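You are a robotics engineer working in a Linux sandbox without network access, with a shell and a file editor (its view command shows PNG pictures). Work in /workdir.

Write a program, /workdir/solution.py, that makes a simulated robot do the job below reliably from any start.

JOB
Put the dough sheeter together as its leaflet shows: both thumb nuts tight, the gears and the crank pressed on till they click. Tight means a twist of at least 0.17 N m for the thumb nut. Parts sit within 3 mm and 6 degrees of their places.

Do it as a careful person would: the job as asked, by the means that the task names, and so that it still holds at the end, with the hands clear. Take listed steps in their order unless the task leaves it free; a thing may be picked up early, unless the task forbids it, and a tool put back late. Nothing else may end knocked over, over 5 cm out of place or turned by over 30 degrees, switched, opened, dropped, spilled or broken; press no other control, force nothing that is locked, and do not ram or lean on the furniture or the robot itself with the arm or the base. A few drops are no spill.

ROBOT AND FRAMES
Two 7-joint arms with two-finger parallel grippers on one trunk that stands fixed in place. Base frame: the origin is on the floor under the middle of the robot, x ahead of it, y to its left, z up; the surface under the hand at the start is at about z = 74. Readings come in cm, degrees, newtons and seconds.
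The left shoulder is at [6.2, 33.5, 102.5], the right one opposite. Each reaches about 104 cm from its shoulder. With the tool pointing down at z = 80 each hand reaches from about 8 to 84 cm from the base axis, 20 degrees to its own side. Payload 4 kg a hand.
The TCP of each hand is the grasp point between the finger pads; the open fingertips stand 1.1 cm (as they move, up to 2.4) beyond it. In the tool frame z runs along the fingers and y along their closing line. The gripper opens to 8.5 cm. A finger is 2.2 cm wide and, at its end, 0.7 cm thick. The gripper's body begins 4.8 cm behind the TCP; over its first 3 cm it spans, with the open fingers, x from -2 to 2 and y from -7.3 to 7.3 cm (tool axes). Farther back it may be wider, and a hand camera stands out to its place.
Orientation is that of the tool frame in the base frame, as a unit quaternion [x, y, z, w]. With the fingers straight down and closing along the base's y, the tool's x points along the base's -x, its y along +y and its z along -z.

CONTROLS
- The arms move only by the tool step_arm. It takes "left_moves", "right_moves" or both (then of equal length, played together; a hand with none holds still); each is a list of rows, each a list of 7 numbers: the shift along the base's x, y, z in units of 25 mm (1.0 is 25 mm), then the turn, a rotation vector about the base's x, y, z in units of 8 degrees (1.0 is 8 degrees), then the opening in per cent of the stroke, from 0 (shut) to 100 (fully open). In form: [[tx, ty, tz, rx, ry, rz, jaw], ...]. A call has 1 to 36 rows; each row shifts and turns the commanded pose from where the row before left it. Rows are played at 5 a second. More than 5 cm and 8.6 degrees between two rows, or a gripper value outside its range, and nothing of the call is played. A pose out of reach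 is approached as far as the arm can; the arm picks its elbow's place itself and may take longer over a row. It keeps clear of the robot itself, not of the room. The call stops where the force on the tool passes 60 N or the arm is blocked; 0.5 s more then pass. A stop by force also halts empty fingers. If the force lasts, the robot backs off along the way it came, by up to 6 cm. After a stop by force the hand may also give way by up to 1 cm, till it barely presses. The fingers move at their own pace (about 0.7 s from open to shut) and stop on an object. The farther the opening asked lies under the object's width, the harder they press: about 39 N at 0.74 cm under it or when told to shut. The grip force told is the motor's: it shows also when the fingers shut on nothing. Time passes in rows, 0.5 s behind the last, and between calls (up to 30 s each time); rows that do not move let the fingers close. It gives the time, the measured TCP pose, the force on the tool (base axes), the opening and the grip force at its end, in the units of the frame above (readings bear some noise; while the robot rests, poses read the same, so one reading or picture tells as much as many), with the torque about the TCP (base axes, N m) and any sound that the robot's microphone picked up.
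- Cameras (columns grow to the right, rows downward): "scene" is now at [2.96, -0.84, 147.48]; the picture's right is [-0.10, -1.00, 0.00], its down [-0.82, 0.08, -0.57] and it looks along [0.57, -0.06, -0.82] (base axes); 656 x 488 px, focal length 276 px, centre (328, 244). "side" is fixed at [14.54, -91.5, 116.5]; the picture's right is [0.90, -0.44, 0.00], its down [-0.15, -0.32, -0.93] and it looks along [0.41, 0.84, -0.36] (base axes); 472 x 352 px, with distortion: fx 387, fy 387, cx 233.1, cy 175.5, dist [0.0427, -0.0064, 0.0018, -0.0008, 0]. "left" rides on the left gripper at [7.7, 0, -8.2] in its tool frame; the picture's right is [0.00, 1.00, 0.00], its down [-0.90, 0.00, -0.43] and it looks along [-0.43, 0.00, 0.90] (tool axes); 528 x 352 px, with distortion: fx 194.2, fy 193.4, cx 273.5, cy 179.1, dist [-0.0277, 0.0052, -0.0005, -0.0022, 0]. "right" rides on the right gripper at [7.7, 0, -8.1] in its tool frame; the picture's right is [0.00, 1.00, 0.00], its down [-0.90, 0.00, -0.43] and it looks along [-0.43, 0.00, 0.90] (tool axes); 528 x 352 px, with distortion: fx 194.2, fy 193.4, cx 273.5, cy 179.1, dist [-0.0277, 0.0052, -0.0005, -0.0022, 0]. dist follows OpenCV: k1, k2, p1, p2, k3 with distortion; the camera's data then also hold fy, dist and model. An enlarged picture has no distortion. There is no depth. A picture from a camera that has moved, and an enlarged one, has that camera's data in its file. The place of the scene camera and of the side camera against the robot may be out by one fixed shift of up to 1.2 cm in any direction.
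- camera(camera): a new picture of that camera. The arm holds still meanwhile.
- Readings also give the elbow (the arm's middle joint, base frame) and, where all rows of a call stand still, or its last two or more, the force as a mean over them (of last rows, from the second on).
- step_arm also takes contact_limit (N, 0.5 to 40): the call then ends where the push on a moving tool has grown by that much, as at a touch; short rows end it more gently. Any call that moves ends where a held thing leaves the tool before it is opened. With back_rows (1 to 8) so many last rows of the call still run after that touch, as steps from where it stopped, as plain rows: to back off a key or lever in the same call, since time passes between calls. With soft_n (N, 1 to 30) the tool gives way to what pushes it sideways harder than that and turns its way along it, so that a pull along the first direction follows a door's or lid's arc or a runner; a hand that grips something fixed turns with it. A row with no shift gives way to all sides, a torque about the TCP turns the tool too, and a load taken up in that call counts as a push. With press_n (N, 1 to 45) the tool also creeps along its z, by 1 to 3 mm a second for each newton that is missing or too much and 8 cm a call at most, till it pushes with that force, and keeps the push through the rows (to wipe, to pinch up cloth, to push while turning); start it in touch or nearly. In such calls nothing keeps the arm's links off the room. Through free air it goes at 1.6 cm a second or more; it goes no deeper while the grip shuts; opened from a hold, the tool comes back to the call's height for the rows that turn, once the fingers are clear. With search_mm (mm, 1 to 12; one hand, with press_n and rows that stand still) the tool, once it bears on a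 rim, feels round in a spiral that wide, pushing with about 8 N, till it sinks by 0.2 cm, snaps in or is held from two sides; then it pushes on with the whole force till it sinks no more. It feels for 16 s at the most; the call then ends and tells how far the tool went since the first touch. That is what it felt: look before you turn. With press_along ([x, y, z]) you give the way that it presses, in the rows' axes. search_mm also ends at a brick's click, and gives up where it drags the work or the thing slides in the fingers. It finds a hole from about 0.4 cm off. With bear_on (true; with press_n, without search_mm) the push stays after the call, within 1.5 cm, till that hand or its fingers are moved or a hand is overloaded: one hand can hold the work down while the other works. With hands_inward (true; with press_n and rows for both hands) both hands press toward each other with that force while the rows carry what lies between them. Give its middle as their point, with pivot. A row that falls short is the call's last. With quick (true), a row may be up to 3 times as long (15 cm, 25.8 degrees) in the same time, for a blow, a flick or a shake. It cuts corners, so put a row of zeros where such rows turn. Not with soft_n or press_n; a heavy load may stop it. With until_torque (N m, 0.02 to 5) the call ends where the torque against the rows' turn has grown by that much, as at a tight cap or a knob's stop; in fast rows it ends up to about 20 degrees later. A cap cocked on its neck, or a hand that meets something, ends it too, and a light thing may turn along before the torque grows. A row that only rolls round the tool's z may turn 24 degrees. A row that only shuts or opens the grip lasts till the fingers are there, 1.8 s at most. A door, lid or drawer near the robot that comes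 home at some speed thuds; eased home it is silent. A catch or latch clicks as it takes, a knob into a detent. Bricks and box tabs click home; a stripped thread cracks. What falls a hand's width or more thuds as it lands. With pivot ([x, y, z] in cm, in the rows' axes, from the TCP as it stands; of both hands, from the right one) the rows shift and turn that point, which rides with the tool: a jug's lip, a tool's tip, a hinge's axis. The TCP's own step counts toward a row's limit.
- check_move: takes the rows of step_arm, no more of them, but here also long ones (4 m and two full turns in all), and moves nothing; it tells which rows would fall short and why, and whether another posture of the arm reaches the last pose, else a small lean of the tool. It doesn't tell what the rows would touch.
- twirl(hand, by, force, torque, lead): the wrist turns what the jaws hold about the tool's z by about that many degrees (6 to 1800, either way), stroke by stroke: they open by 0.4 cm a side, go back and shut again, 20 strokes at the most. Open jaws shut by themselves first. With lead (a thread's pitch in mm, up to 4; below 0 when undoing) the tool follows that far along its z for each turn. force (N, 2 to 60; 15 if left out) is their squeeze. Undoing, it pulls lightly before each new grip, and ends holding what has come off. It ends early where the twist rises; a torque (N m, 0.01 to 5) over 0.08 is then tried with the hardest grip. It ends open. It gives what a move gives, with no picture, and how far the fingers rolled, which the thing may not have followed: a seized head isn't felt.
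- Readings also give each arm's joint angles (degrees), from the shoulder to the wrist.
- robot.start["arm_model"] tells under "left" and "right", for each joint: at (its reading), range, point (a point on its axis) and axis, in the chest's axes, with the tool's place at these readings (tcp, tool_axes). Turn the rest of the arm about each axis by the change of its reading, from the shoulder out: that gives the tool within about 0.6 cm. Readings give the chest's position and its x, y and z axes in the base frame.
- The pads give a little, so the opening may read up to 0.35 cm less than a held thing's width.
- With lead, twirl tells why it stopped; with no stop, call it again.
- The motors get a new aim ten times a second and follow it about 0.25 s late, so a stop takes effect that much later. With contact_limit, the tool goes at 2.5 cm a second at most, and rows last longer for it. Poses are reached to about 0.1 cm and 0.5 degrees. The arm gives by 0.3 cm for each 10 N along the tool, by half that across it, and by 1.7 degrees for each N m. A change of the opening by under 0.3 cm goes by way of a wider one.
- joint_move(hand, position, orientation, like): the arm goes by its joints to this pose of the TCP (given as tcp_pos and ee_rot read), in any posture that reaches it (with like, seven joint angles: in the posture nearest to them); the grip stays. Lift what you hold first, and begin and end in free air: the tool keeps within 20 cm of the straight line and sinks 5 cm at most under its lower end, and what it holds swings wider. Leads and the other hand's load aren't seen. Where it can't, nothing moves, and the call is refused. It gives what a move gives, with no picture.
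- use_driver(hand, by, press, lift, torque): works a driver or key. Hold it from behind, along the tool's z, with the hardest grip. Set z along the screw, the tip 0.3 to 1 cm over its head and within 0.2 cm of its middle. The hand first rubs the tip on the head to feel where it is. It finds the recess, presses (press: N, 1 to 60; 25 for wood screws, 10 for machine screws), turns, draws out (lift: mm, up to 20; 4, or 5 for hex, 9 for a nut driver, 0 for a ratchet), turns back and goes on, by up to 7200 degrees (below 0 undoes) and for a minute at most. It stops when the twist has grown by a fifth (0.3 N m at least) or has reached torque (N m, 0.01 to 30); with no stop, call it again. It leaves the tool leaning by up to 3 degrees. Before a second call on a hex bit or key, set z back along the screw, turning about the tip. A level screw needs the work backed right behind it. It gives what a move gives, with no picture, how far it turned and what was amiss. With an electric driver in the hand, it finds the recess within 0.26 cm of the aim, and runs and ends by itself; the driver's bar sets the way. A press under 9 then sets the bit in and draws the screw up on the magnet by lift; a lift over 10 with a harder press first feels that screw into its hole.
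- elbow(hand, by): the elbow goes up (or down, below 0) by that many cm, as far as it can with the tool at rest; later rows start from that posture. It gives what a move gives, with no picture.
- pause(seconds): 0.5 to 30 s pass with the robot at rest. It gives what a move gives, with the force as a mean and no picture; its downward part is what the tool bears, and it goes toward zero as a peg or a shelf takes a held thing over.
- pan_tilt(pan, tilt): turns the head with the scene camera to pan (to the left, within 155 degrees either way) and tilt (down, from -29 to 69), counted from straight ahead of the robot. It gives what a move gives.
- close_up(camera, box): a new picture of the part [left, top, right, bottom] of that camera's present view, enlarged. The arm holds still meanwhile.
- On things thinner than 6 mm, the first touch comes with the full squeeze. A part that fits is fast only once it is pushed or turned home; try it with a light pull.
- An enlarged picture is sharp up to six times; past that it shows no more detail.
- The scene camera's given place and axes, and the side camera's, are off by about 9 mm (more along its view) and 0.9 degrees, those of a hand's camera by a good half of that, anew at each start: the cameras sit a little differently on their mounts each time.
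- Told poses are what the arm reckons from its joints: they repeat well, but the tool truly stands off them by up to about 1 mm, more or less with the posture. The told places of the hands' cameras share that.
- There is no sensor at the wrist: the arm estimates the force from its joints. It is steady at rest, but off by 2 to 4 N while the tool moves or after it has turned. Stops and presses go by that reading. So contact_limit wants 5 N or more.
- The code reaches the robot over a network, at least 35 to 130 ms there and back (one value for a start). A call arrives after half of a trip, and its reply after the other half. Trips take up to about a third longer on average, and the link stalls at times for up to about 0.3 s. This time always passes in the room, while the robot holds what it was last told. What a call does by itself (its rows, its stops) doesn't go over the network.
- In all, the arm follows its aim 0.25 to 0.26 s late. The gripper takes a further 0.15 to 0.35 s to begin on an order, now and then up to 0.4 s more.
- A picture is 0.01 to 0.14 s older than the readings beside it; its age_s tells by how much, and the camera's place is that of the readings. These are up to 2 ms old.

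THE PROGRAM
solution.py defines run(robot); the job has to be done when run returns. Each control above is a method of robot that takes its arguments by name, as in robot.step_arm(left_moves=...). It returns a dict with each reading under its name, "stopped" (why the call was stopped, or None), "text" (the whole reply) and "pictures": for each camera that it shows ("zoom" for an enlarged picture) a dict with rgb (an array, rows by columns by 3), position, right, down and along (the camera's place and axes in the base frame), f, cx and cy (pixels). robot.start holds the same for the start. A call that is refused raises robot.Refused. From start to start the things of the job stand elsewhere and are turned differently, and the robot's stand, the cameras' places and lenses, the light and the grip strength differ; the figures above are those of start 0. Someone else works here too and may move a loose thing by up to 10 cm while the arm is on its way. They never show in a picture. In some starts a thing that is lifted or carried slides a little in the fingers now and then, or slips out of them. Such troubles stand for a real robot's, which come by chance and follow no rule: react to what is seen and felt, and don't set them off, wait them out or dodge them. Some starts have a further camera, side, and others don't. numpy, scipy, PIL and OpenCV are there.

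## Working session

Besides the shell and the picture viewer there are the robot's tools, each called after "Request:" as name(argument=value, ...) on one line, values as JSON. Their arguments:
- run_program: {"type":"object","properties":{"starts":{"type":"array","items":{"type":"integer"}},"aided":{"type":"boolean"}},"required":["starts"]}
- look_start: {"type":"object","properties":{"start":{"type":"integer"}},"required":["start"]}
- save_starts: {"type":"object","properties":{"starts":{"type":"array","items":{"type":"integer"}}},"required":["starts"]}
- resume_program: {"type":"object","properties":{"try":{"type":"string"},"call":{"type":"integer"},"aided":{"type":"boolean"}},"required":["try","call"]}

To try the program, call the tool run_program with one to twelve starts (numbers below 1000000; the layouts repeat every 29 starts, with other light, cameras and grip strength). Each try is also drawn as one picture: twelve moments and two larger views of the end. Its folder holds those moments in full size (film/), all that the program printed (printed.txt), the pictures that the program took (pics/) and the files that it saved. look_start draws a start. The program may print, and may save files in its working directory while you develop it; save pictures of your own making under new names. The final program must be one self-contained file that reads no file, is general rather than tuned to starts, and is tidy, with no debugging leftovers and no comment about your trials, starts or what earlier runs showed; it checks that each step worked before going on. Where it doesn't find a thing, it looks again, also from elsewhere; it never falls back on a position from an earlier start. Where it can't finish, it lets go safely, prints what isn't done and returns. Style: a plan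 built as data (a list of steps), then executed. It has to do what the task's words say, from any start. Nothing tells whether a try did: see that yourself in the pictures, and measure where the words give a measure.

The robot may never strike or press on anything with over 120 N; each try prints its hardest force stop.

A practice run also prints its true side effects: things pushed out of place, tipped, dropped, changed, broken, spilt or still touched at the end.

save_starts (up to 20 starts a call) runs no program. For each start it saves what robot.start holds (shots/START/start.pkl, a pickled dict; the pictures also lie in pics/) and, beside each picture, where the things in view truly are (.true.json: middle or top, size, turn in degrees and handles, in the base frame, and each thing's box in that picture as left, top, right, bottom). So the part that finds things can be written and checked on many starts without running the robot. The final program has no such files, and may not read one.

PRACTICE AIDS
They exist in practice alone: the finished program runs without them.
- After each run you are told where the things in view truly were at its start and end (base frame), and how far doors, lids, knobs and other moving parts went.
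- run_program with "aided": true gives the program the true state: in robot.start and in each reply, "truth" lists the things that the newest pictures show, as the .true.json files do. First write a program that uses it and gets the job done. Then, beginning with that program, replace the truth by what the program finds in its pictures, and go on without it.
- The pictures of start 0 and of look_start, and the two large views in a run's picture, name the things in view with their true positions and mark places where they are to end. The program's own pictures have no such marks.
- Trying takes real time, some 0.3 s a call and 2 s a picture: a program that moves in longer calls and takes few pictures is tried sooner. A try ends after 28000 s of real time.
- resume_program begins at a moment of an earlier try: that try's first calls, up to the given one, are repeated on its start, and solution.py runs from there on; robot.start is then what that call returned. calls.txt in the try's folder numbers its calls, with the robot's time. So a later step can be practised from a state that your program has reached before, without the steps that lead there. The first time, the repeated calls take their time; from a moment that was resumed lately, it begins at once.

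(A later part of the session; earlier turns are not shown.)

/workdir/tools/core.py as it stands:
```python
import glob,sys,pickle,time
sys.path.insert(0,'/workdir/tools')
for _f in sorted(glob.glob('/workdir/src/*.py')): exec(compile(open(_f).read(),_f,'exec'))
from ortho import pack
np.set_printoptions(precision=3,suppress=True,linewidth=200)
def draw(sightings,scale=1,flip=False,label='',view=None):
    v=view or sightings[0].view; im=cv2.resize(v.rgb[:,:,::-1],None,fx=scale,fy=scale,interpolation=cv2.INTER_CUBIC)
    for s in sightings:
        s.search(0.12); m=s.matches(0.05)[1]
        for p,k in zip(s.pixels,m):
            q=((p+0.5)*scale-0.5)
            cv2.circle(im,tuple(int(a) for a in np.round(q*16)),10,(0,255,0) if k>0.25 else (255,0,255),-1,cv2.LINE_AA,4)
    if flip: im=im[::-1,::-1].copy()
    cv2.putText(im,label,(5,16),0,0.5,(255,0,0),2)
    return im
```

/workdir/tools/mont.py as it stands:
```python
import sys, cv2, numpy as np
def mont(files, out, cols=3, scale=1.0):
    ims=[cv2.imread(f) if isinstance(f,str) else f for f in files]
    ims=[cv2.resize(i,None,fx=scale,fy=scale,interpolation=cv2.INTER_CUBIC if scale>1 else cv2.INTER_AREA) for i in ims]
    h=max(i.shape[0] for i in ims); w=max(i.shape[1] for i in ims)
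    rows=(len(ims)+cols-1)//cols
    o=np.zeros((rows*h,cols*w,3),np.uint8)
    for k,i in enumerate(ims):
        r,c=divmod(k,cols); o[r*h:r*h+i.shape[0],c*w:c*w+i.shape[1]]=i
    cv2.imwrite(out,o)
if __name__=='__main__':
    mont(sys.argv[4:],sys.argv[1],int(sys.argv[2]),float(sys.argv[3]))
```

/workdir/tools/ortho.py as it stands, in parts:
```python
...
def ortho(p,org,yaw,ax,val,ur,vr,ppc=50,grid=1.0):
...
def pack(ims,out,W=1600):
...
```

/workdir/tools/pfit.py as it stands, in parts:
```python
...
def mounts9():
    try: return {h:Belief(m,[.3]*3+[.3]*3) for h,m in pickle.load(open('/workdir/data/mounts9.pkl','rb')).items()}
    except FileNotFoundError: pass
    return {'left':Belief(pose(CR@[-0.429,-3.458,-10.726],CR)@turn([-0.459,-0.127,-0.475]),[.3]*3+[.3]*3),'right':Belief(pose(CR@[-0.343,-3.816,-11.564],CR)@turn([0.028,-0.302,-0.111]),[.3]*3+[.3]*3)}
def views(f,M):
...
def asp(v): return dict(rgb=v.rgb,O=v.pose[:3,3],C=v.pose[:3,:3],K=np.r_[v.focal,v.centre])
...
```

```bash
cd /workdir/tools; grep -E '^(shot|no ik|ref)' ../runs/007_start9/printed.txt | cut -c1-30 | tr '\n' ';'; python3 - <<'E'
from pfit import *
from ortho import ortho
M=mounts9(); V,C=views('/workdir/runs/007_start9/shots.pkl',M)
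T=np.array([42,12,102.])
O=lambda k,*a:ortho(asp(V[k]),T,0,*a)
pack([O(k,'y',-1.1,(-8,8),(-3,14),24) for k in (0,3,6,9)]+[O(12,'y',0,(-10,10),(-3,36),16,2),O(13,'y',0,(-7,12),(-3,16),24),O(14,'y',0,(-10,14),(-3,36),16,2)]+[V[k].rgb[::-1,::-1,::-1] for k in (1,5,11)],'a')
E
```

```text
shot 0 right jaw 100 695.0 (35;shot 1 left jaw 100 340.1 (354;shot 2 left jaw 100 574.5 (354;shot 3 right jaw 50 695.0 (354;shot 4 left jaw 50 340.1 (354,;shot 5 left jaw 50 574.3 (354,;shot 6 right jaw 25 695.0 (354;shot 7 left jaw 25 340.1 (354,;shot 8 left jaw 25 574.5 (354,;shot 9 right jaw 0 695.0 (354,;shot 10 left jaw 0 340.2 (354,;shot 11 left jaw 0 574.5 (354,;shot 12 right  340.7 (354, 528;shot 13 right  695.8 (354, 528;shot 14 right  340.7 (354, 528;shot 15 right leaflet 302.1 (3;shot 16 right leaflet 1130.4 (;shot 17 right leaflet 1140.0 (;shot 18 right leaflet 1130.4 (;shot 19 right leaflet 302.0 (3;shot 20 right leaflet 302.0 (3;shot 21 right leaflet 302.1 (3;shot 22 scene  1276.9 (488, 65;shot 23 scene  957.5 (488, 656;shot 24 scene  957.5 (488, 656;shot 25 scene  319.2 (488, 656;
```

View /workdir/view/a.png

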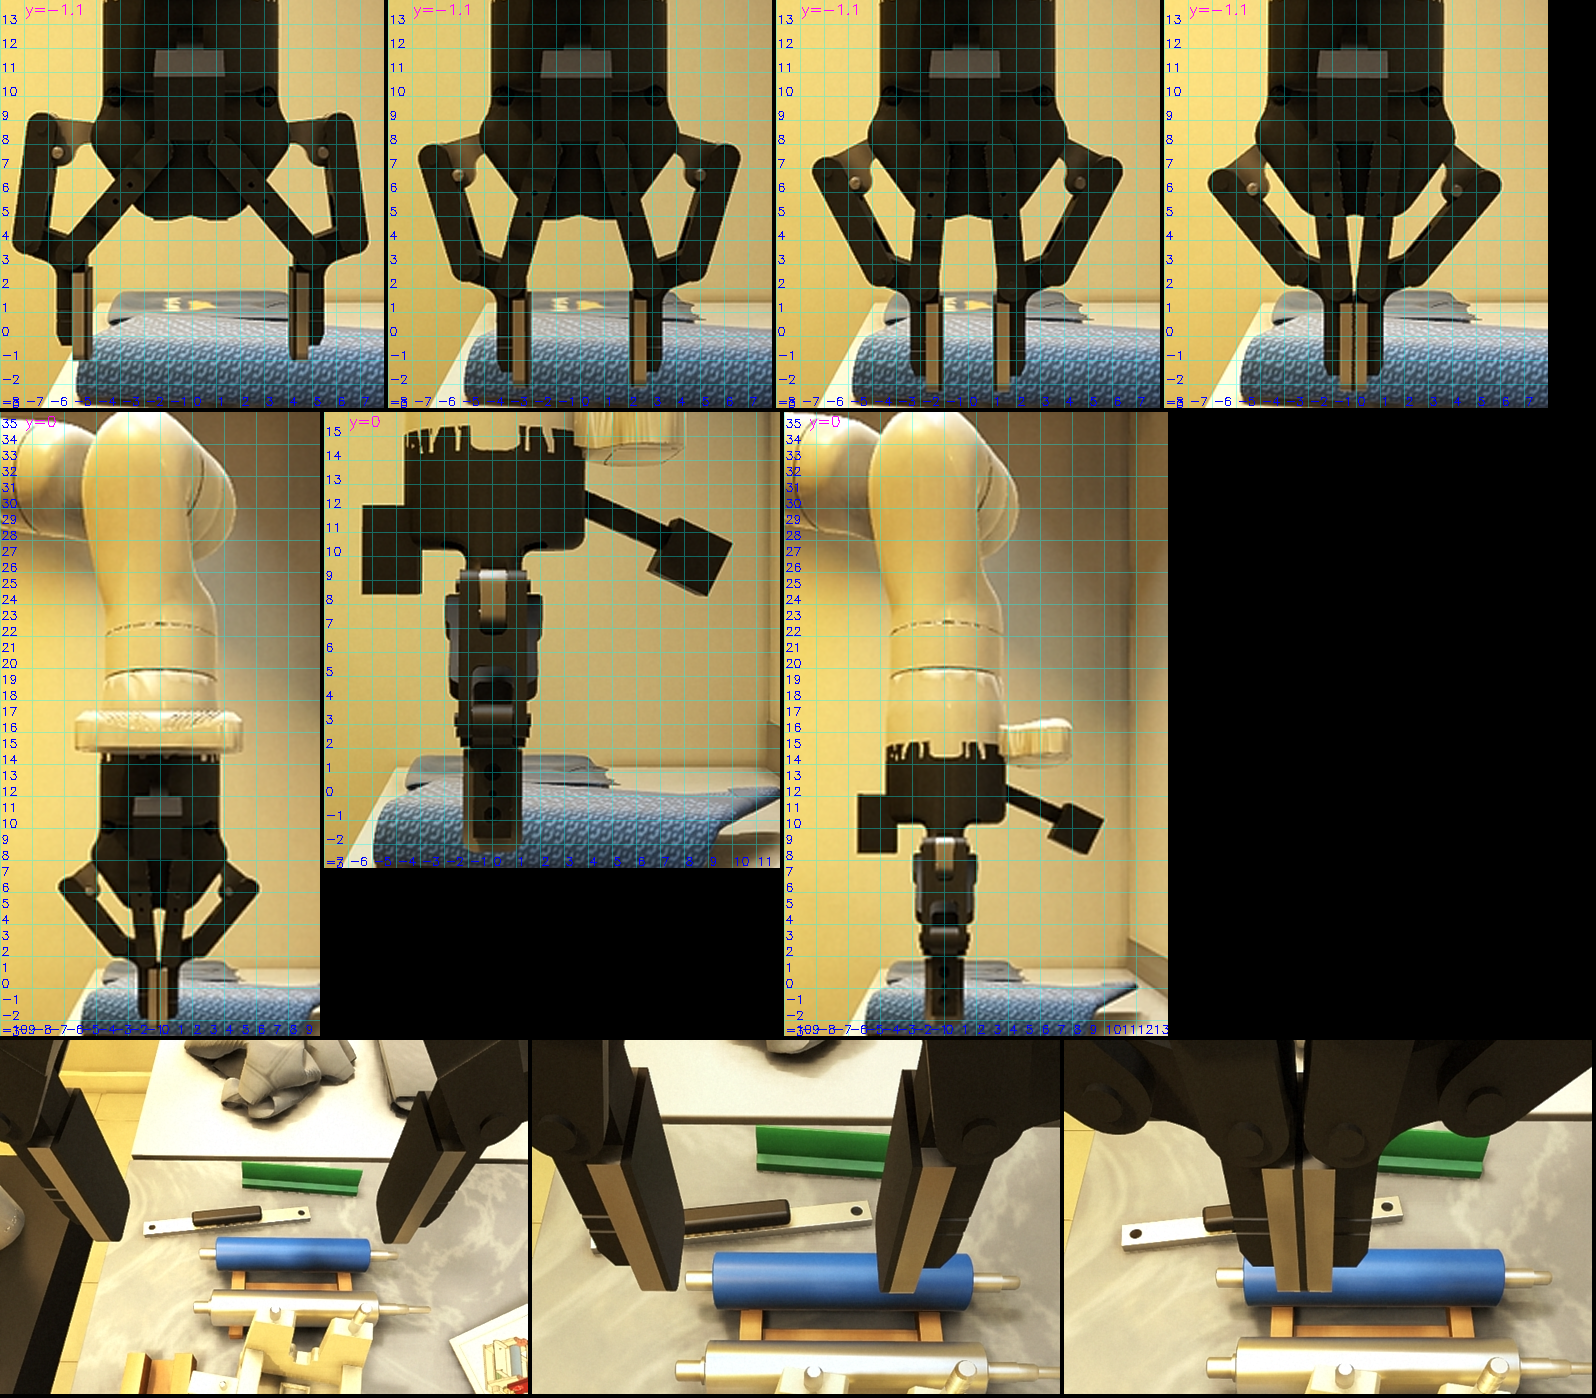

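```bash
cd /workdir && ls -la . src tools dev data runs && cat src/00_head.py src/10_geom.py
```

```text
.:
total 52
drwxr-xr-x 11 agent agent 4096 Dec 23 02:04 .
drwxr-xr-x 22 root  root  4096 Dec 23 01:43 ..
drwxr-xr-x  2 agent agent 4096 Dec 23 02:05 data
drwxr-xr-x  2 agent agent 4096 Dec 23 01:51 dev
drwxr-xr-x  2 agent agent 4096 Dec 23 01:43 pics
drwxr-xr-x  7 agent agent 4096 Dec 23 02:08 runs
drwxr-xr-x 31 agent agent 4096 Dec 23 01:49 shots
-rw-r--r--  1 agent agent 6465 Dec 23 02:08 solution.py
drwxr-xr-x  2 agent agent 4096 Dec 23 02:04 src
drwxr-xr-x  3 agent agent 4096 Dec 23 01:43 start0
drwxr-xr-x  2 agent agent 4096 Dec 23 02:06 tools
drwxr-xr-x  2 agent agent 4096 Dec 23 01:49 view

data:
total 102716
drwxr-xr-x  2 agent agent     4096 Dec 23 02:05 .
drwxr-xr-x 11 agent agent     4096 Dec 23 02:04 ..
-rw-r--r--  1 agent agent     1379 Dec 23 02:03 ba2.txt
-rw-r--r--  1 agent agent 43511980 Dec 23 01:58 frame9.pkl
-rw-r--r--  1 agent agent      457 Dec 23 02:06 mounts9.pkl
-rw-r--r--  1 agent agent 61646516 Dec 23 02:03 parts9.pkl

dev:
total 16
drwxr-xr-x  2 agent agent 4096 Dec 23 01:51 .
drwxr-xr-x 11 agent agent 4096 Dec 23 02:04 ..
-rw-r--r--  1 agent agent 5372 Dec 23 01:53 base.py

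runs:
total 28
drwxr-xr-x  7 agent agent 4096 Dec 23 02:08 .
drwxr-xr-x 11 agent agent 4096 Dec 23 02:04 ..
drwxr-xr-x  4 agent agent 4096 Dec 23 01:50 003_start0
drwxr-xr-x  4 agent agent 4096 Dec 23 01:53 004_start9
drwxr-xr-x  4 agent agent 4096 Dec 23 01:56 005_start9
drwxr-xr-x  4 agent agent 4096 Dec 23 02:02 006_start9
drwxr-xr-x  4 agent agent 4096 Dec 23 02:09 007_start9

src:
total 28
drwxr-xr-x  2 agent agent 4096 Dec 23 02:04 .
drwxr-xr-x 11 agent agent 4096 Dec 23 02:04 ..
-rw-r--r--  1 agent agent  524 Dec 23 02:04 00_head.py
-rw-r--r--  1 agent agent 7301 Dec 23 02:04 10_geom.py
-rw-r--r--  1 agent agent 7595 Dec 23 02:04 30_fit.py

tools:
total 56
drwxr-xr-x  2 agent agent 4096 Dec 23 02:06 .
drwxr-xr-x 11 agent agent 4096 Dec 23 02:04 ..
-rw-r--r--  1 agent agent 4420 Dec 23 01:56 ba.py
-rw-r--r--  1 agent agent  778 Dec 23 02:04 core.py
-rw-r--r--  1 agent agent 2087 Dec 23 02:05 fit_frame.py
-rw-r--r--  1 agent agent 4707 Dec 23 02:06 fit_parts.py
-rw-r--r--  1 agent agent  622 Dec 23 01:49 mont.py
-rw-r--r--  1 agent agent 1797 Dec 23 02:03 ortho.py
-rw-r--r--  1 agent agent 4526 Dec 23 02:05 pfit.py
-rw-r--r--  1 agent agent  455 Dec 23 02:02 show.py
-rw-r--r--  1 agent agent  278 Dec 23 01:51 truth.py
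"""Put the dough sheeter together as its leaflet shows.

Lengths are in cm, angles in degrees; a pose is a 4 x 4 matrix. Every part is
described by a few convex solids. The same solids serve to find the part in a
picture (its edges are fitted to the picture's) and to keep the hands clear.
The job itself is the list PLAN near the end of the file.
"""
import itertools
from dataclasses import dataclass, field

import cv2
import numpy as np
from scipy.spatial import ConvexHull
from scipy.spatial.transform import Rotation


# ---------------------------------------------------------------------------
# Poses and solids
# ---------------------------------------------------------------------------

X, Y, Z = np.eye(3)


def unit(v):
    v = np.asarray(v, float)
    return v / np.maximum(np.linalg.norm(v, axis=-1, keepdims=True), 1e-12)


def pose(place=(0, 0, 0), axes=np.eye(3)):
    matrix = np.eye(4)
    matrix[:3, :3], matrix[:3, 3] = axes, place
    return matrix


def shift(x=0.0, y=0.0, z=0.0):
    return pose((x, y, z))


def turn(vector):
    """The pose that turns by a rotation vector."""
    return pose(axes=cv2.Rodrigues(np.radians(np.asarray(vector, float)))[0])


def turn_about(point, vector):
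    return pose(point) @ turn(vector) @ pose(-np.asarray(point))


def turn_of(matrix):
    return np.degrees(Rotation.from_matrix(matrix[:3, :3]).as_rotvec())


def inverse(matrix):
    back = matrix[:3, :3].T
    return pose(-back @ matrix[:3, 3], back)


def apply(matrix, points):
    return np.asarray(points) @ matrix[:3, :3].T + matrix[:3, 3]


def nudge(six):
    """The pose of a shift (first three) and a rotation vector (last three)."""
    return pose(six[:3]) @ turn(six[3:])


def difference(a, b):
    """Shift and turn that lead from pose a to pose b, in the axes of a."""
    step = inverse(a) @ b
    return np.r_[step[:3, 3], turn_of(step)]


def distance(a, b):
    """How far apart two poses are, and by what angle."""
    six = difference(a, b)
    return np.linalg.norm(six[:3]), np.linalg.norm(six[3:])


def heading(vector):
    return np.degrees(np.arctan2(vector[1], vector[0]))


def span(extent):
    return (-extent, extent) if np.isscalar(extent) else extent


def box(x, y, z):
    """Corners of a box; each extent is (low, high) or a half width."""
    return np.array(list(itertools.product(span(x), span(y), span(z))), float)


def prism(axis, extent, outline):
    """A convex outline drawn out along an axis (0, 1 or 2)."""
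    outline = np.array(outline, float)
    return np.vstack([np.insert(outline, axis, end, axis=1) for end in span(extent)])


def lathe(axis, centre, profile, sides=24):
    """A turned solid; the profile lists (place along the axis, radius)."""
    angles = np.arange(sides) * 2 * np.pi / sides
    circle = np.c_[np.cos(angles), np.sin(angles)]
    return np.vstack([np.insert(circle * r + centre, axis, at, axis=1) for at, r in profile])


def mirrored(axis, solids):
    flip = np.where(np.arange(3) == axis, -1, 1)
    return list(solids) + [solid * flip for solid in solids]


def both_sides(outline):
    return list(outline) + [(-u, v) for u, v in outline]


class Shape:
    """Convex solids with points sampled along their edges.

    rims are the mouths of holes, as (ring of points, the way the hole opens).
    bulk are solids that hide and block, but whose edges are not looked for.
    """

    def __init__(self, solids, rims=(), bulk=(), spacing=0.25):
        self.solids = list(solids) + list(bulk)
        hulls = [ConvexHull(solid) for solid in self.solids]
        self.planes = [np.unique(hull.equations.round(5), axis=0) for hull in hulls]
        self.low = np.array([solid.min(0) for solid in self.solids])
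        self.high = np.array([solid.max(0) for solid in self.solids])
        self.corners = box(*zip(self.low.min(0), self.high.max(0)))
        self.middle = self.corners.mean(0)
        self.radius = np.linalg.norm(self.corners[0] - self.middle)
        edges = [edge for hull in hulls[:len(solids)] for edge in self.hull_edges(hull)]
        for ring, normal in rims:
            edges += [(a, b, normal, normal, True) for a, b in zip(ring, np.roll(ring, 1, 0))]
        rows = []
        for a, b, one, other, sharp in edges:
            count = max(1, round(np.linalg.norm(b - a) / spacing))
            piece = (b - a) / count
            rows += [np.r_[a + (k + 0.5) * piece, piece, one, other, sharp] for k in range(count)]
        rows = np.array(rows).reshape(-1, 13)
        rows = rows[self.shows(rows[:, :3], unit(rows[:, 3:6]), rows[:, 6:9], rows[:, 12] > 0)]
        self.points, self.pieces = rows[:, :3], rows[:, 3:6]
        self.faces, self.sharp = (rows[:, 6:9], rows[:, 9:12]), rows[:, 12] > 0

    @staticmethod
    def hull_edges(hull):
        for face, neighbours in enumerate(hull.neighbors):
            for corner, other in enumerate(neighbours):
                normals = hull.equations[[face, other], :3]
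                bend = normals[0] @ normals[1]
                if face < other and bend < 0.9999:
                    a, b = hull.points[np.delete(hull.simplices[face], corner)]
                    yield a, b, normals[0], normals[1], bend < 0.6

    def shows(self, points, along, normal, sharp):
        """Tell real edges from those buried in a neighbouring solid or flush with it."""
        angles = np.radians(np.arange(7.5, 360, 15))
        across = np.cross(along, normal)
        around = np.array([points + 0.02 * (np.cos(a) * normal + np.sin(a) * across)
                           for a in angles])
        filled = (self.clearance(around.reshape(-1, 3), 0.1) < 0).reshape(len(angles), -1).sum(0)
        touched = sum((points @ p[:, :3].T + p[:, 3]).max(1) < 0.01 for p in self.planes)
        return (touched < 2) | ((filled < 22) & (abs(filled - 12) > 2) & sharp)

    def clearance(self, points, cap):
        """How far each point is outside (below zero: inside), up to cap."""
        gaps = np.full(len(points), float(cap))
        near = np.flatnonzero(((points > self.corners[0] - cap)
                               & (points < self.corners[-1] + cap)).all(1))
        if len(near):
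            points = points[near]
            overlap = ((self.low - cap < points.max(0)) & (self.high + cap > points.min(0))).all(1)
            for k in np.flatnonzero(overlap):
                planes = self.planes[k]
                gaps[near] = np.minimum(gaps[near], (points @ planes[:, :3].T + planes[:, 3]).max(1))
        return gaps

    def hides(self, eye, points, margin):
        """Which points are hidden from the eye by the solids, grown by margin."""
        hidden = np.zeros(len(points), bool)
        rays = points - eye
        lengths = np.linalg.norm(rays, axis=1)
        centres = (self.low + self.high) / 2 - eye
        radii = np.linalg.norm(self.high - self.low, axis=1) / 2 + 2 * abs(margin)
        ahead = (rays / lengths[:, None]) @ centres.T
        near = ((centres ** 2).sum(1) - ahead ** 2 < radii ** 2) & (ahead - radii < lengths[:, None])
        for k in np.flatnonzero(near.any(0)):
            which, planes = np.flatnonzero(near[:, k] & ~hidden), self.planes[k]
            rate = rays[which] @ planes[:, :3].T + 1e-12
            crossing = -(planes[:, :3] @ eye + planes[:, 3] - margin) / rate
            enters = np.where(rate < 0, crossing, 0).max(1, initial=0)
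            leaves = np.where(rate > 0, crossing, 1).min(1, initial=1)
            hidden[which] = enters < leaves
        return hidden

    def edges_seen(self, eye):
        """Indices of the edge points that show from the eye."""
        one, other = (((eye - self.points) * normal).sum(1) > 0 for normal in self.faces)
        which = np.flatnonzero((one != other) | (one & self.sharp))
        return which[~self.hides(eye, self.points[which], -0.015)]
```

```bash
cd /workdir && cat src/30_fit.py && cat dev/base.py && cat tools/core.py
```

```text
# ---------------------------------------------------------------------------
# Fitting shapes to pictures
# ---------------------------------------------------------------------------

class Belief:
    """A pose, and how far it may be off (three shifts and three turns, own axes)."""

    def __init__(self, matrix, spread=(0,) * 6):
        self.pose = self.prior = matrix
        self.spread = np.array(spread, float)


class View:
    """A picture without distortion, taken by a camera that sits at mount on a carrier."""

    def __init__(self, picture, carrier, mount):
        self.rgb = picture["rgb"]
        self.smooth = cv2.GaussianBlur(np.sqrt(self.rgb.astype(np.float32) + 8) * 24, (0, 0), 0.8)
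        self.focal = picture["f"]
        self.centre = np.array([picture["cx"], picture["cy"]]) - 0.5
        self.size = np.array(self.rgb.shape[1::-1])
        self.carrier, self.mount = carrier, mount
        self.screens = []

    @property
    def pose(self):
        return self.carrier.pose @ self.mount.pose

    def project(self, local):
        return local[..., :2] / np.maximum(local[..., 2:], 0.5) * self.focal + self.centre

    def pixels(self, points):
        return self.project(apply(inverse(self.pose), points))

    def contains(self, pixels, border=3):
        return ((pixels > border) & (pixels < self.size - 1 - border)).all(-1)

    def on_level(self, pixels, height):
        """Where the rays through these pixels meet a level plane."""
        flat = (np.asarray(pixels, float) - self.centre) / self.focal
        rays = np.insert(flat, 2, 1, axis=-1) @ self.pose[:3, :3].T
        return self.pose[:3, 3] + rays * (height - self.pose[2, 3]) / rays[..., 2:]


def sample(image, pixels):
    """The image's values at an array of pixel places."""
    grid = pixels.reshape(len(pixels), -1, 2).astype(np.float32)
    values = cv2.remap(image, grid, None, cv2.INTER_LINEAR, borderMode=cv2.BORDER_REPLICATE)
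    return values.reshape(*pixels.shape[:-1], -1)


def screened(eye, points, screens):
    """Which points are hidden from the eye by any of the (shape, pose, margin) screens."""
    hidden = np.zeros(len(points), bool)
    for shape, where, margin in screens:
        back = inverse(where)
        hidden |= shape.hides(apply(back, eye), apply(back, points), margin)
    return hidden


class Sighting:
    """One shape in one view. Its pose is the product of the beliefs in chain."""

    def __init__(self, view, shape, chain, screens=()):
        self.view, self.shape, self.chain = view, shape, chain
        self.screens = list(screens) + view.screens

    def placed(self):
        matrix = np.eye(4)
        for belief in self.chain:
            matrix = matrix @ belief.pose
        return matrix

    def to_camera(self):
        return inverse(self.view.pose) @ self.placed()

    def outline(self):
        """Choose the edge points that show, and find their pixels and directions."""
        view, matrix = self.view, self.to_camera()
        which = self.shape.edges_seen(inverse(matrix)[:3, 3])
        which = which[view.contains(view.project(apply(matrix, self.shape.points[which])))]
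        world = apply(self.placed(), self.shape.points[which])
        which = which[~screened(view.pose[:3, 3], world, self.screens)]
        self.which, self.points = which, self.shape.points[which]
        local = apply(matrix, self.points)
        self.pixels = view.project(local)
        along = view.project(apply(matrix, self.points + self.shape.pieces[which])) - self.pixels
        self.scale = view.focal / np.maximum(local[:, 2], 0.5)
        self.lengths = np.linalg.norm(along, axis=1) / self.scale
        self.normals = unit(along)[:, ::-1] * [1, -1]

    def search(self, reach):
        """Collect the picture's edges within reach (cm) across each edge point."""
        self.outline()
        if not len(self.points):
            self.offsets = self.strengths = np.zeros((0, 1))
            return
        half = int(np.clip(reach * np.median(self.scale), 2, 60)) + 3
        steps = np.arange(-half, half + 1)
        line = self.pixels[:, None] + steps[:, None] * self.normals[:, None]
        aside = (self.normals[:, ::-1] * [1.5, -1.5])[:, None]
        strips = [sample(self.view.smooth, line + k * aside) for k in (-1, 0, 1)]
        mean = sum(strips) / 3
        across = np.linalg.norm(mean[:, 2:] - mean[:, :-2], axis=2) / 2
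        along = np.linalg.norm(strips[2] - strips[0], axis=2)[:, 2:-2] / 3
        before, here, after = across[:, :-2], across[:, 1:-1], across[:, 2:]
        nearby = cv2.dilate(here, np.ones((1, 9), np.uint8))
        peak = (here > before) & (here >= after) & (here > 1.6 * along) & (here > 0.4 * nearby)
        peak &= self.view.contains(line[:, 2:-2])
        strengths = peak * here ** 2 / (here ** 2 + 6.0 ** 2) * (0.6 + 0.4 * here / (here + 25))
        offsets = steps[2:-2] + peak * (after - before) / np.maximum(4 * here - 2 * (before + after), 1e-6)
        best = np.argsort(-strengths, axis=1)[:, :4]
        self.strengths = np.take_along_axis(strengths, best, 1)
        self.offsets = np.take_along_axis(offsets, best, 1)

    def moved(self):
        """How far each edge point has moved across its edge since the search, in pixels."""
        pixels = self.view.project(apply(self.to_camera(), self.points))
        return ((pixels - self.pixels) * self.normals).sum(1)

    def matches(self, blur):
        """Each point's miss (pixels) and how well it is matched, for a tolerance of blur (cm)."""
        misses = self.offsets - self.moved()[:, None]
        width = np.maximum(blur * self.scale, 0.9)[:, None]
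        merit = self.strengths / (1 + (misses / width) ** 2 / 2) ** 2
        best = merit.argmax(1)[:, None]
        return np.take_along_axis(misses, best, 1)[:, 0], merit.max(1)


def fit(sightings, beliefs, reaches=(0.6, 0.25, 0.12)):
    """Move the beliefs till the shapes' edges lie on the pictures' edges.

    Gives the share of the edge length that is matched, and that length.
    """
    freedoms = [(b, k) for b in beliefs for k in np.flatnonzero(b.spread)]
    spreads = np.array([b.spread[k] for b, k in freedoms])
    for reach in reaches:
        for sighting in sightings:
            sighting.search(reach)
        slopes = [np.zeros((len(s.points), len(freedoms))) for s in sightings]
        for column, (belief, k) in enumerate(freedoms):
            kept, belief.pose = belief.pose, belief.pose @ nudge(np.eye(6)[k] * 0.01)
            for s, slope in zip(sightings, slopes):
                if belief in (s.view.carrier, s.view.mount, *s.chain):
                    slope[:, column] = s.moved() / 0.01
            belief.pose = kept
        for blur in np.geomspace(0.7, 0.25, 5 if freedoms else 0) * reach:
            strayed = np.concatenate([difference(b.prior, b.pose)[b.spread > 0] for b in beliefs])
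            matrix, pull = np.diag(spreads ** -2), -strayed / spreads ** 2
            for s, slope in zip(sightings, slopes):
                misses, merit = s.matches(blur)
                weights = merit * s.lengths / (0.5 ** 2 + ((0.02 + 0.3 * blur) * s.scale) ** 2)
                matrix += slope.T @ (slope * weights[:, None])
                pull += slope.T @ (weights * misses)
            steps = iter(np.linalg.solve(matrix, pull))
            for belief in beliefs:
                belief.pose = belief.pose @ nudge([next(steps) if s else 0 for s in belief.spread])
    matched = sum(s.matches(0.05)[1] @ s.lengths for s in sightings)
    return matched / max(sum(s.lengths.sum() for s in sightings), 1.0), matched

import numpy as np, time, pickle, os
from scipy.spatial.transform import Rotation as Ro
np.set_printoptions(precision=3,suppress=True,linewidth=200)
def unit(v): v=np.asarray(v,float); return v/np.linalg.norm(v)
def rot(axis,deg): return Ro.from_rotvec(unit(axis)*np.radians(deg)).as_matrix()
X,Y,Z=np.eye(3)
DOWN=np.diag([-1.,1,-1])
def down(yaw=0): return rot(Z,yaw)@DOWN
class Bot:
    def __init__(s,robot):
        s.r=robot; s.s=dict(robot.start); s.jaw={'left':100,'right':100}; s.shots=[]
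    def call(s,name,**k):
        t=time.time()
        r=getattr(s.r,name)(**k); s.s.update(r); s.last=r; s.dt=time.time()-t
        return r
    def pose(s,h): return np.array(s.s[h+'_tcp_pos']),Ro.from_quat(s.s[h+'_ee_rot']).as_matrix()
    def rows(s,h,p,R,step=4.5,turn=8.):
        p0,R0=s.pose(h)
        if p is None: p=p0
        if R is None: R=R0
        d=np.asarray(p)-p0; w=np.degrees(Ro.from_matrix(R@R0.T).as_rotvec())
        n=int(max(1,np.ceil(np.linalg.norm(d)/step),np.ceil(np.linalg.norm(w)/turn)))
        return [[*map(float,d/n/2.5),*map(float,w/n/8),s.jaw[h]]]*n
    def move(s,h,p=None,R=None,jaw=None,step=4.5,say=True,**k):
        if jaw is not None: s.jaw[h]=float(jaw)
        rows=s.rows(h,p,R,step)
        for i in range(0,len(rows),36):
            r=s.call('step_arm',**{h+'_moves':rows[i:i+36]},**k)
            if r['stopped']: break
        q,Q=s.pose(h)
        if say: print('move',h,q,'err',q-p if p is not None else '',np.degrees(Ro.from_matrix(Q@R.T).as_rotvec()) if R is not None else '','F',r[h+'_wrist_force'],'w',r[h+'_grip_width'],'j',r[h+'_joint angles'],r['stopped'] or '','t',r['time'],'dt %.1f'%s.dt)
        return r
    def shot(s,cam,target=None,zoom=1,tag=''):
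        if target is None and zoom==1:
            r=s.call('camera',camera=cam); p=r['pictures'][cam]
        else:
            c=s.r.start['pictures'][cam] if cam in s.r.start.get('pictures',{}) else CAM[cam]
            H,W=(352,528) if cam in('left','right') else (488,656)
            if cam in('left','right'):
                q,Q=s.pose(cam); C=Q@CAMR; o=q+Q@CAMP
            else:
                C=np.c_[c['right'],c['down'],c['along']]; o=np.array(c['position'])
            v=C.T@(np.asarray(target)-o); u=np.array([c['cx'],c['cy']])+c['f']*v[:2]/v[2]
            hw=np.array([W,H])/zoom/2; u=np.clip(u,hw,[W,H]-hw)
            r=s.call('close_up',camera=cam,box=[float(a) for a in (*(u-hw),*(u+hw))]); p=r['pictures']['zoom']
        p=dict(p); p['cam']=cam; p['tag']=tag; p['state']={k:v for k,v in s.s.items() if k not in('pictures','text')}
        s.shots.append(p)
        print('shot',len(s.shots)-1,cam,tag,p['f'],p['rgb'].shape,'dt %.1f'%s.dt)
        return p
    def save(s): pickle.dump(s.shots,open('shots.pkl','wb'))
CAMP=np.array([7.7,0,-8.15]); a=np.radians(25.55)
CAMR=np.c_[[0,1,0],[-np.cos(a),0,-np.sin(a)],[-np.sin(a),0,np.cos(a)]]
def viewpose(target,yaw,pitch,dist,up=12):
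    """camera looks at target; pitch 0 = straight down, + = looking along heading yaw"""
    R=rot(Z,yaw)@rot(Y,-(pitch+up-25.55))@DOWN
    d=rot(Z,yaw)@np.array([np.sin(np.radians(pitch)),0,-np.cos(np.radians(pitch))])
    return np.asarray(target)-d*dist-R@CAMP,R
def rodr(a,t):
    K=np.array([[0,-a[2],a[1]],[a[2],0,-a[0]],[-a[1],a[0],0]])
    return np.eye(3)+np.sin(t)*K+(1-np.cos(t))*K@K
class Kin:
    def __init__(s,start,h):
        m=start['arm_model'][h]; c=np.array(start['chest position'])
        s.at=np.array(m['at']); s.lim=np.array(m['range']); s.pt=np.array(m['point'])+c; s.ax=np.array([unit(a) for a in m['axis']])
        s.tcp=np.array(m['tcp'])+c; s.R=Ro.from_matrix(np.array(m['tool_axes']).T).as_matrix(); s.sg=1 if h=='left' else -1
    def fk(s,q):
        R=np.eye(3); t=np.zeros(3); P=[];A=[]
        for i in range(7):
            P.append(R@s.pt[i]+t); A.append(R@s.ax[i])
            Q=rodr(s.ax[i],np.radians(q[i]-s.at[i])); t=t+R@(s.pt[i]-Q@s.pt[i]); R=R@Q
        return R@s.tcp+t,R@s.R,np.array(P),np.array(A)
    def ik(s,p,R,j3=0):
        d=p-31*R[:,2]-s.pt[1]; hd=np.degrees(np.arctan2(d[1],d[0])); yaw=np.degrees(np.arctan2(-R[0,1],R[1,1]))
        q=np.array([-s.sg*hd,30,j3,80,0,70,s.sg*((hd-yaw)%360-180)])
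        free=[0,1,3,4,5,6]
        for it in range(60):
            t,Q,P,A=s.fk(q); e=np.r_[p-t,30*Ro.from_matrix(R@Q.T).as_rotvec()]
            if np.linalg.norm(e)<0.01: break
            J=np.r_[np.cross(A,t-P).T,30*A.T][:,free]
            dq=np.linalg.solve(J.T@J+4*np.eye(6),J.T@e); dq*=min(1,0.4/np.abs(dq).max()); q[free]+=np.degrees(dq)
        else: return None
        q=(q+180)%360-180
        return q
    def best(s,p,R):
        o=[]
        for j3 in (0,-25,25,-50,50,-80,80,-110,110):
            q=s.ik(p,R,j3)
            if q is not None:
                m=min((q-s.lim[:,0]).min(),(s.lim[:,1]-q).min())
                if m>3: return q
def jmove(b,h,p,R):
    q=Kin(b.r.start,h).best(np.asarray(p,float),R)
    if q is None: print('no ik',h,p); return False
    try: r=b.call('joint_move',hand=h,position=[float(a) for a in p],orientation=[float(a) for a in Ro.from_matrix(R).as_quat()],like=[float(a) for a in q])
    except b.r.Refused as e: print('refused',e); return False
    print('jmove',h,b.pose(h)[0]-p,q,r[h+'_joint angles'],r['stopped'],r['time'],'dt %.1f'%b.dt)
    return True
def things(robot,name): return [t for t in robot.start['truth'] if t['name']==name]
import glob,sys,pickle,time
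sys.path.insert(0,'/workdir/tools')
for _f in sorted(glob.glob('/workdir/src/*.py')): exec(compile(open(_f).read(),_f,'exec'))
from ortho import pack
np.set_printoptions(precision=3,suppress=True,linewidth=200)
def draw(sightings,scale=1,flip=False,label='',view=None):
    v=view or sightings[0].view; im=cv2.resize(v.rgb[:,:,::-1],None,fx=scale,fy=scale,interpolation=cv2.INTER_CUBIC)
    for s in sightings:
        s.search(0.12); m=s.matches(0.05)[1]
        for p,k in zip(s.pixels,m):
            q=((p+0.5)*scale-0.5)
            cv2.circle(im,tuple(int(a) for a in np.round(q*16)),10,(0,255,0) if k>0.25 else (255,0,255),-1,cv2.LINE_AA,4)
    if flip: im=im[::-1,::-1].copy()
    cv2.putText(im,label,(5,16),0,0.5,(255,0,0),2)
    return im
```

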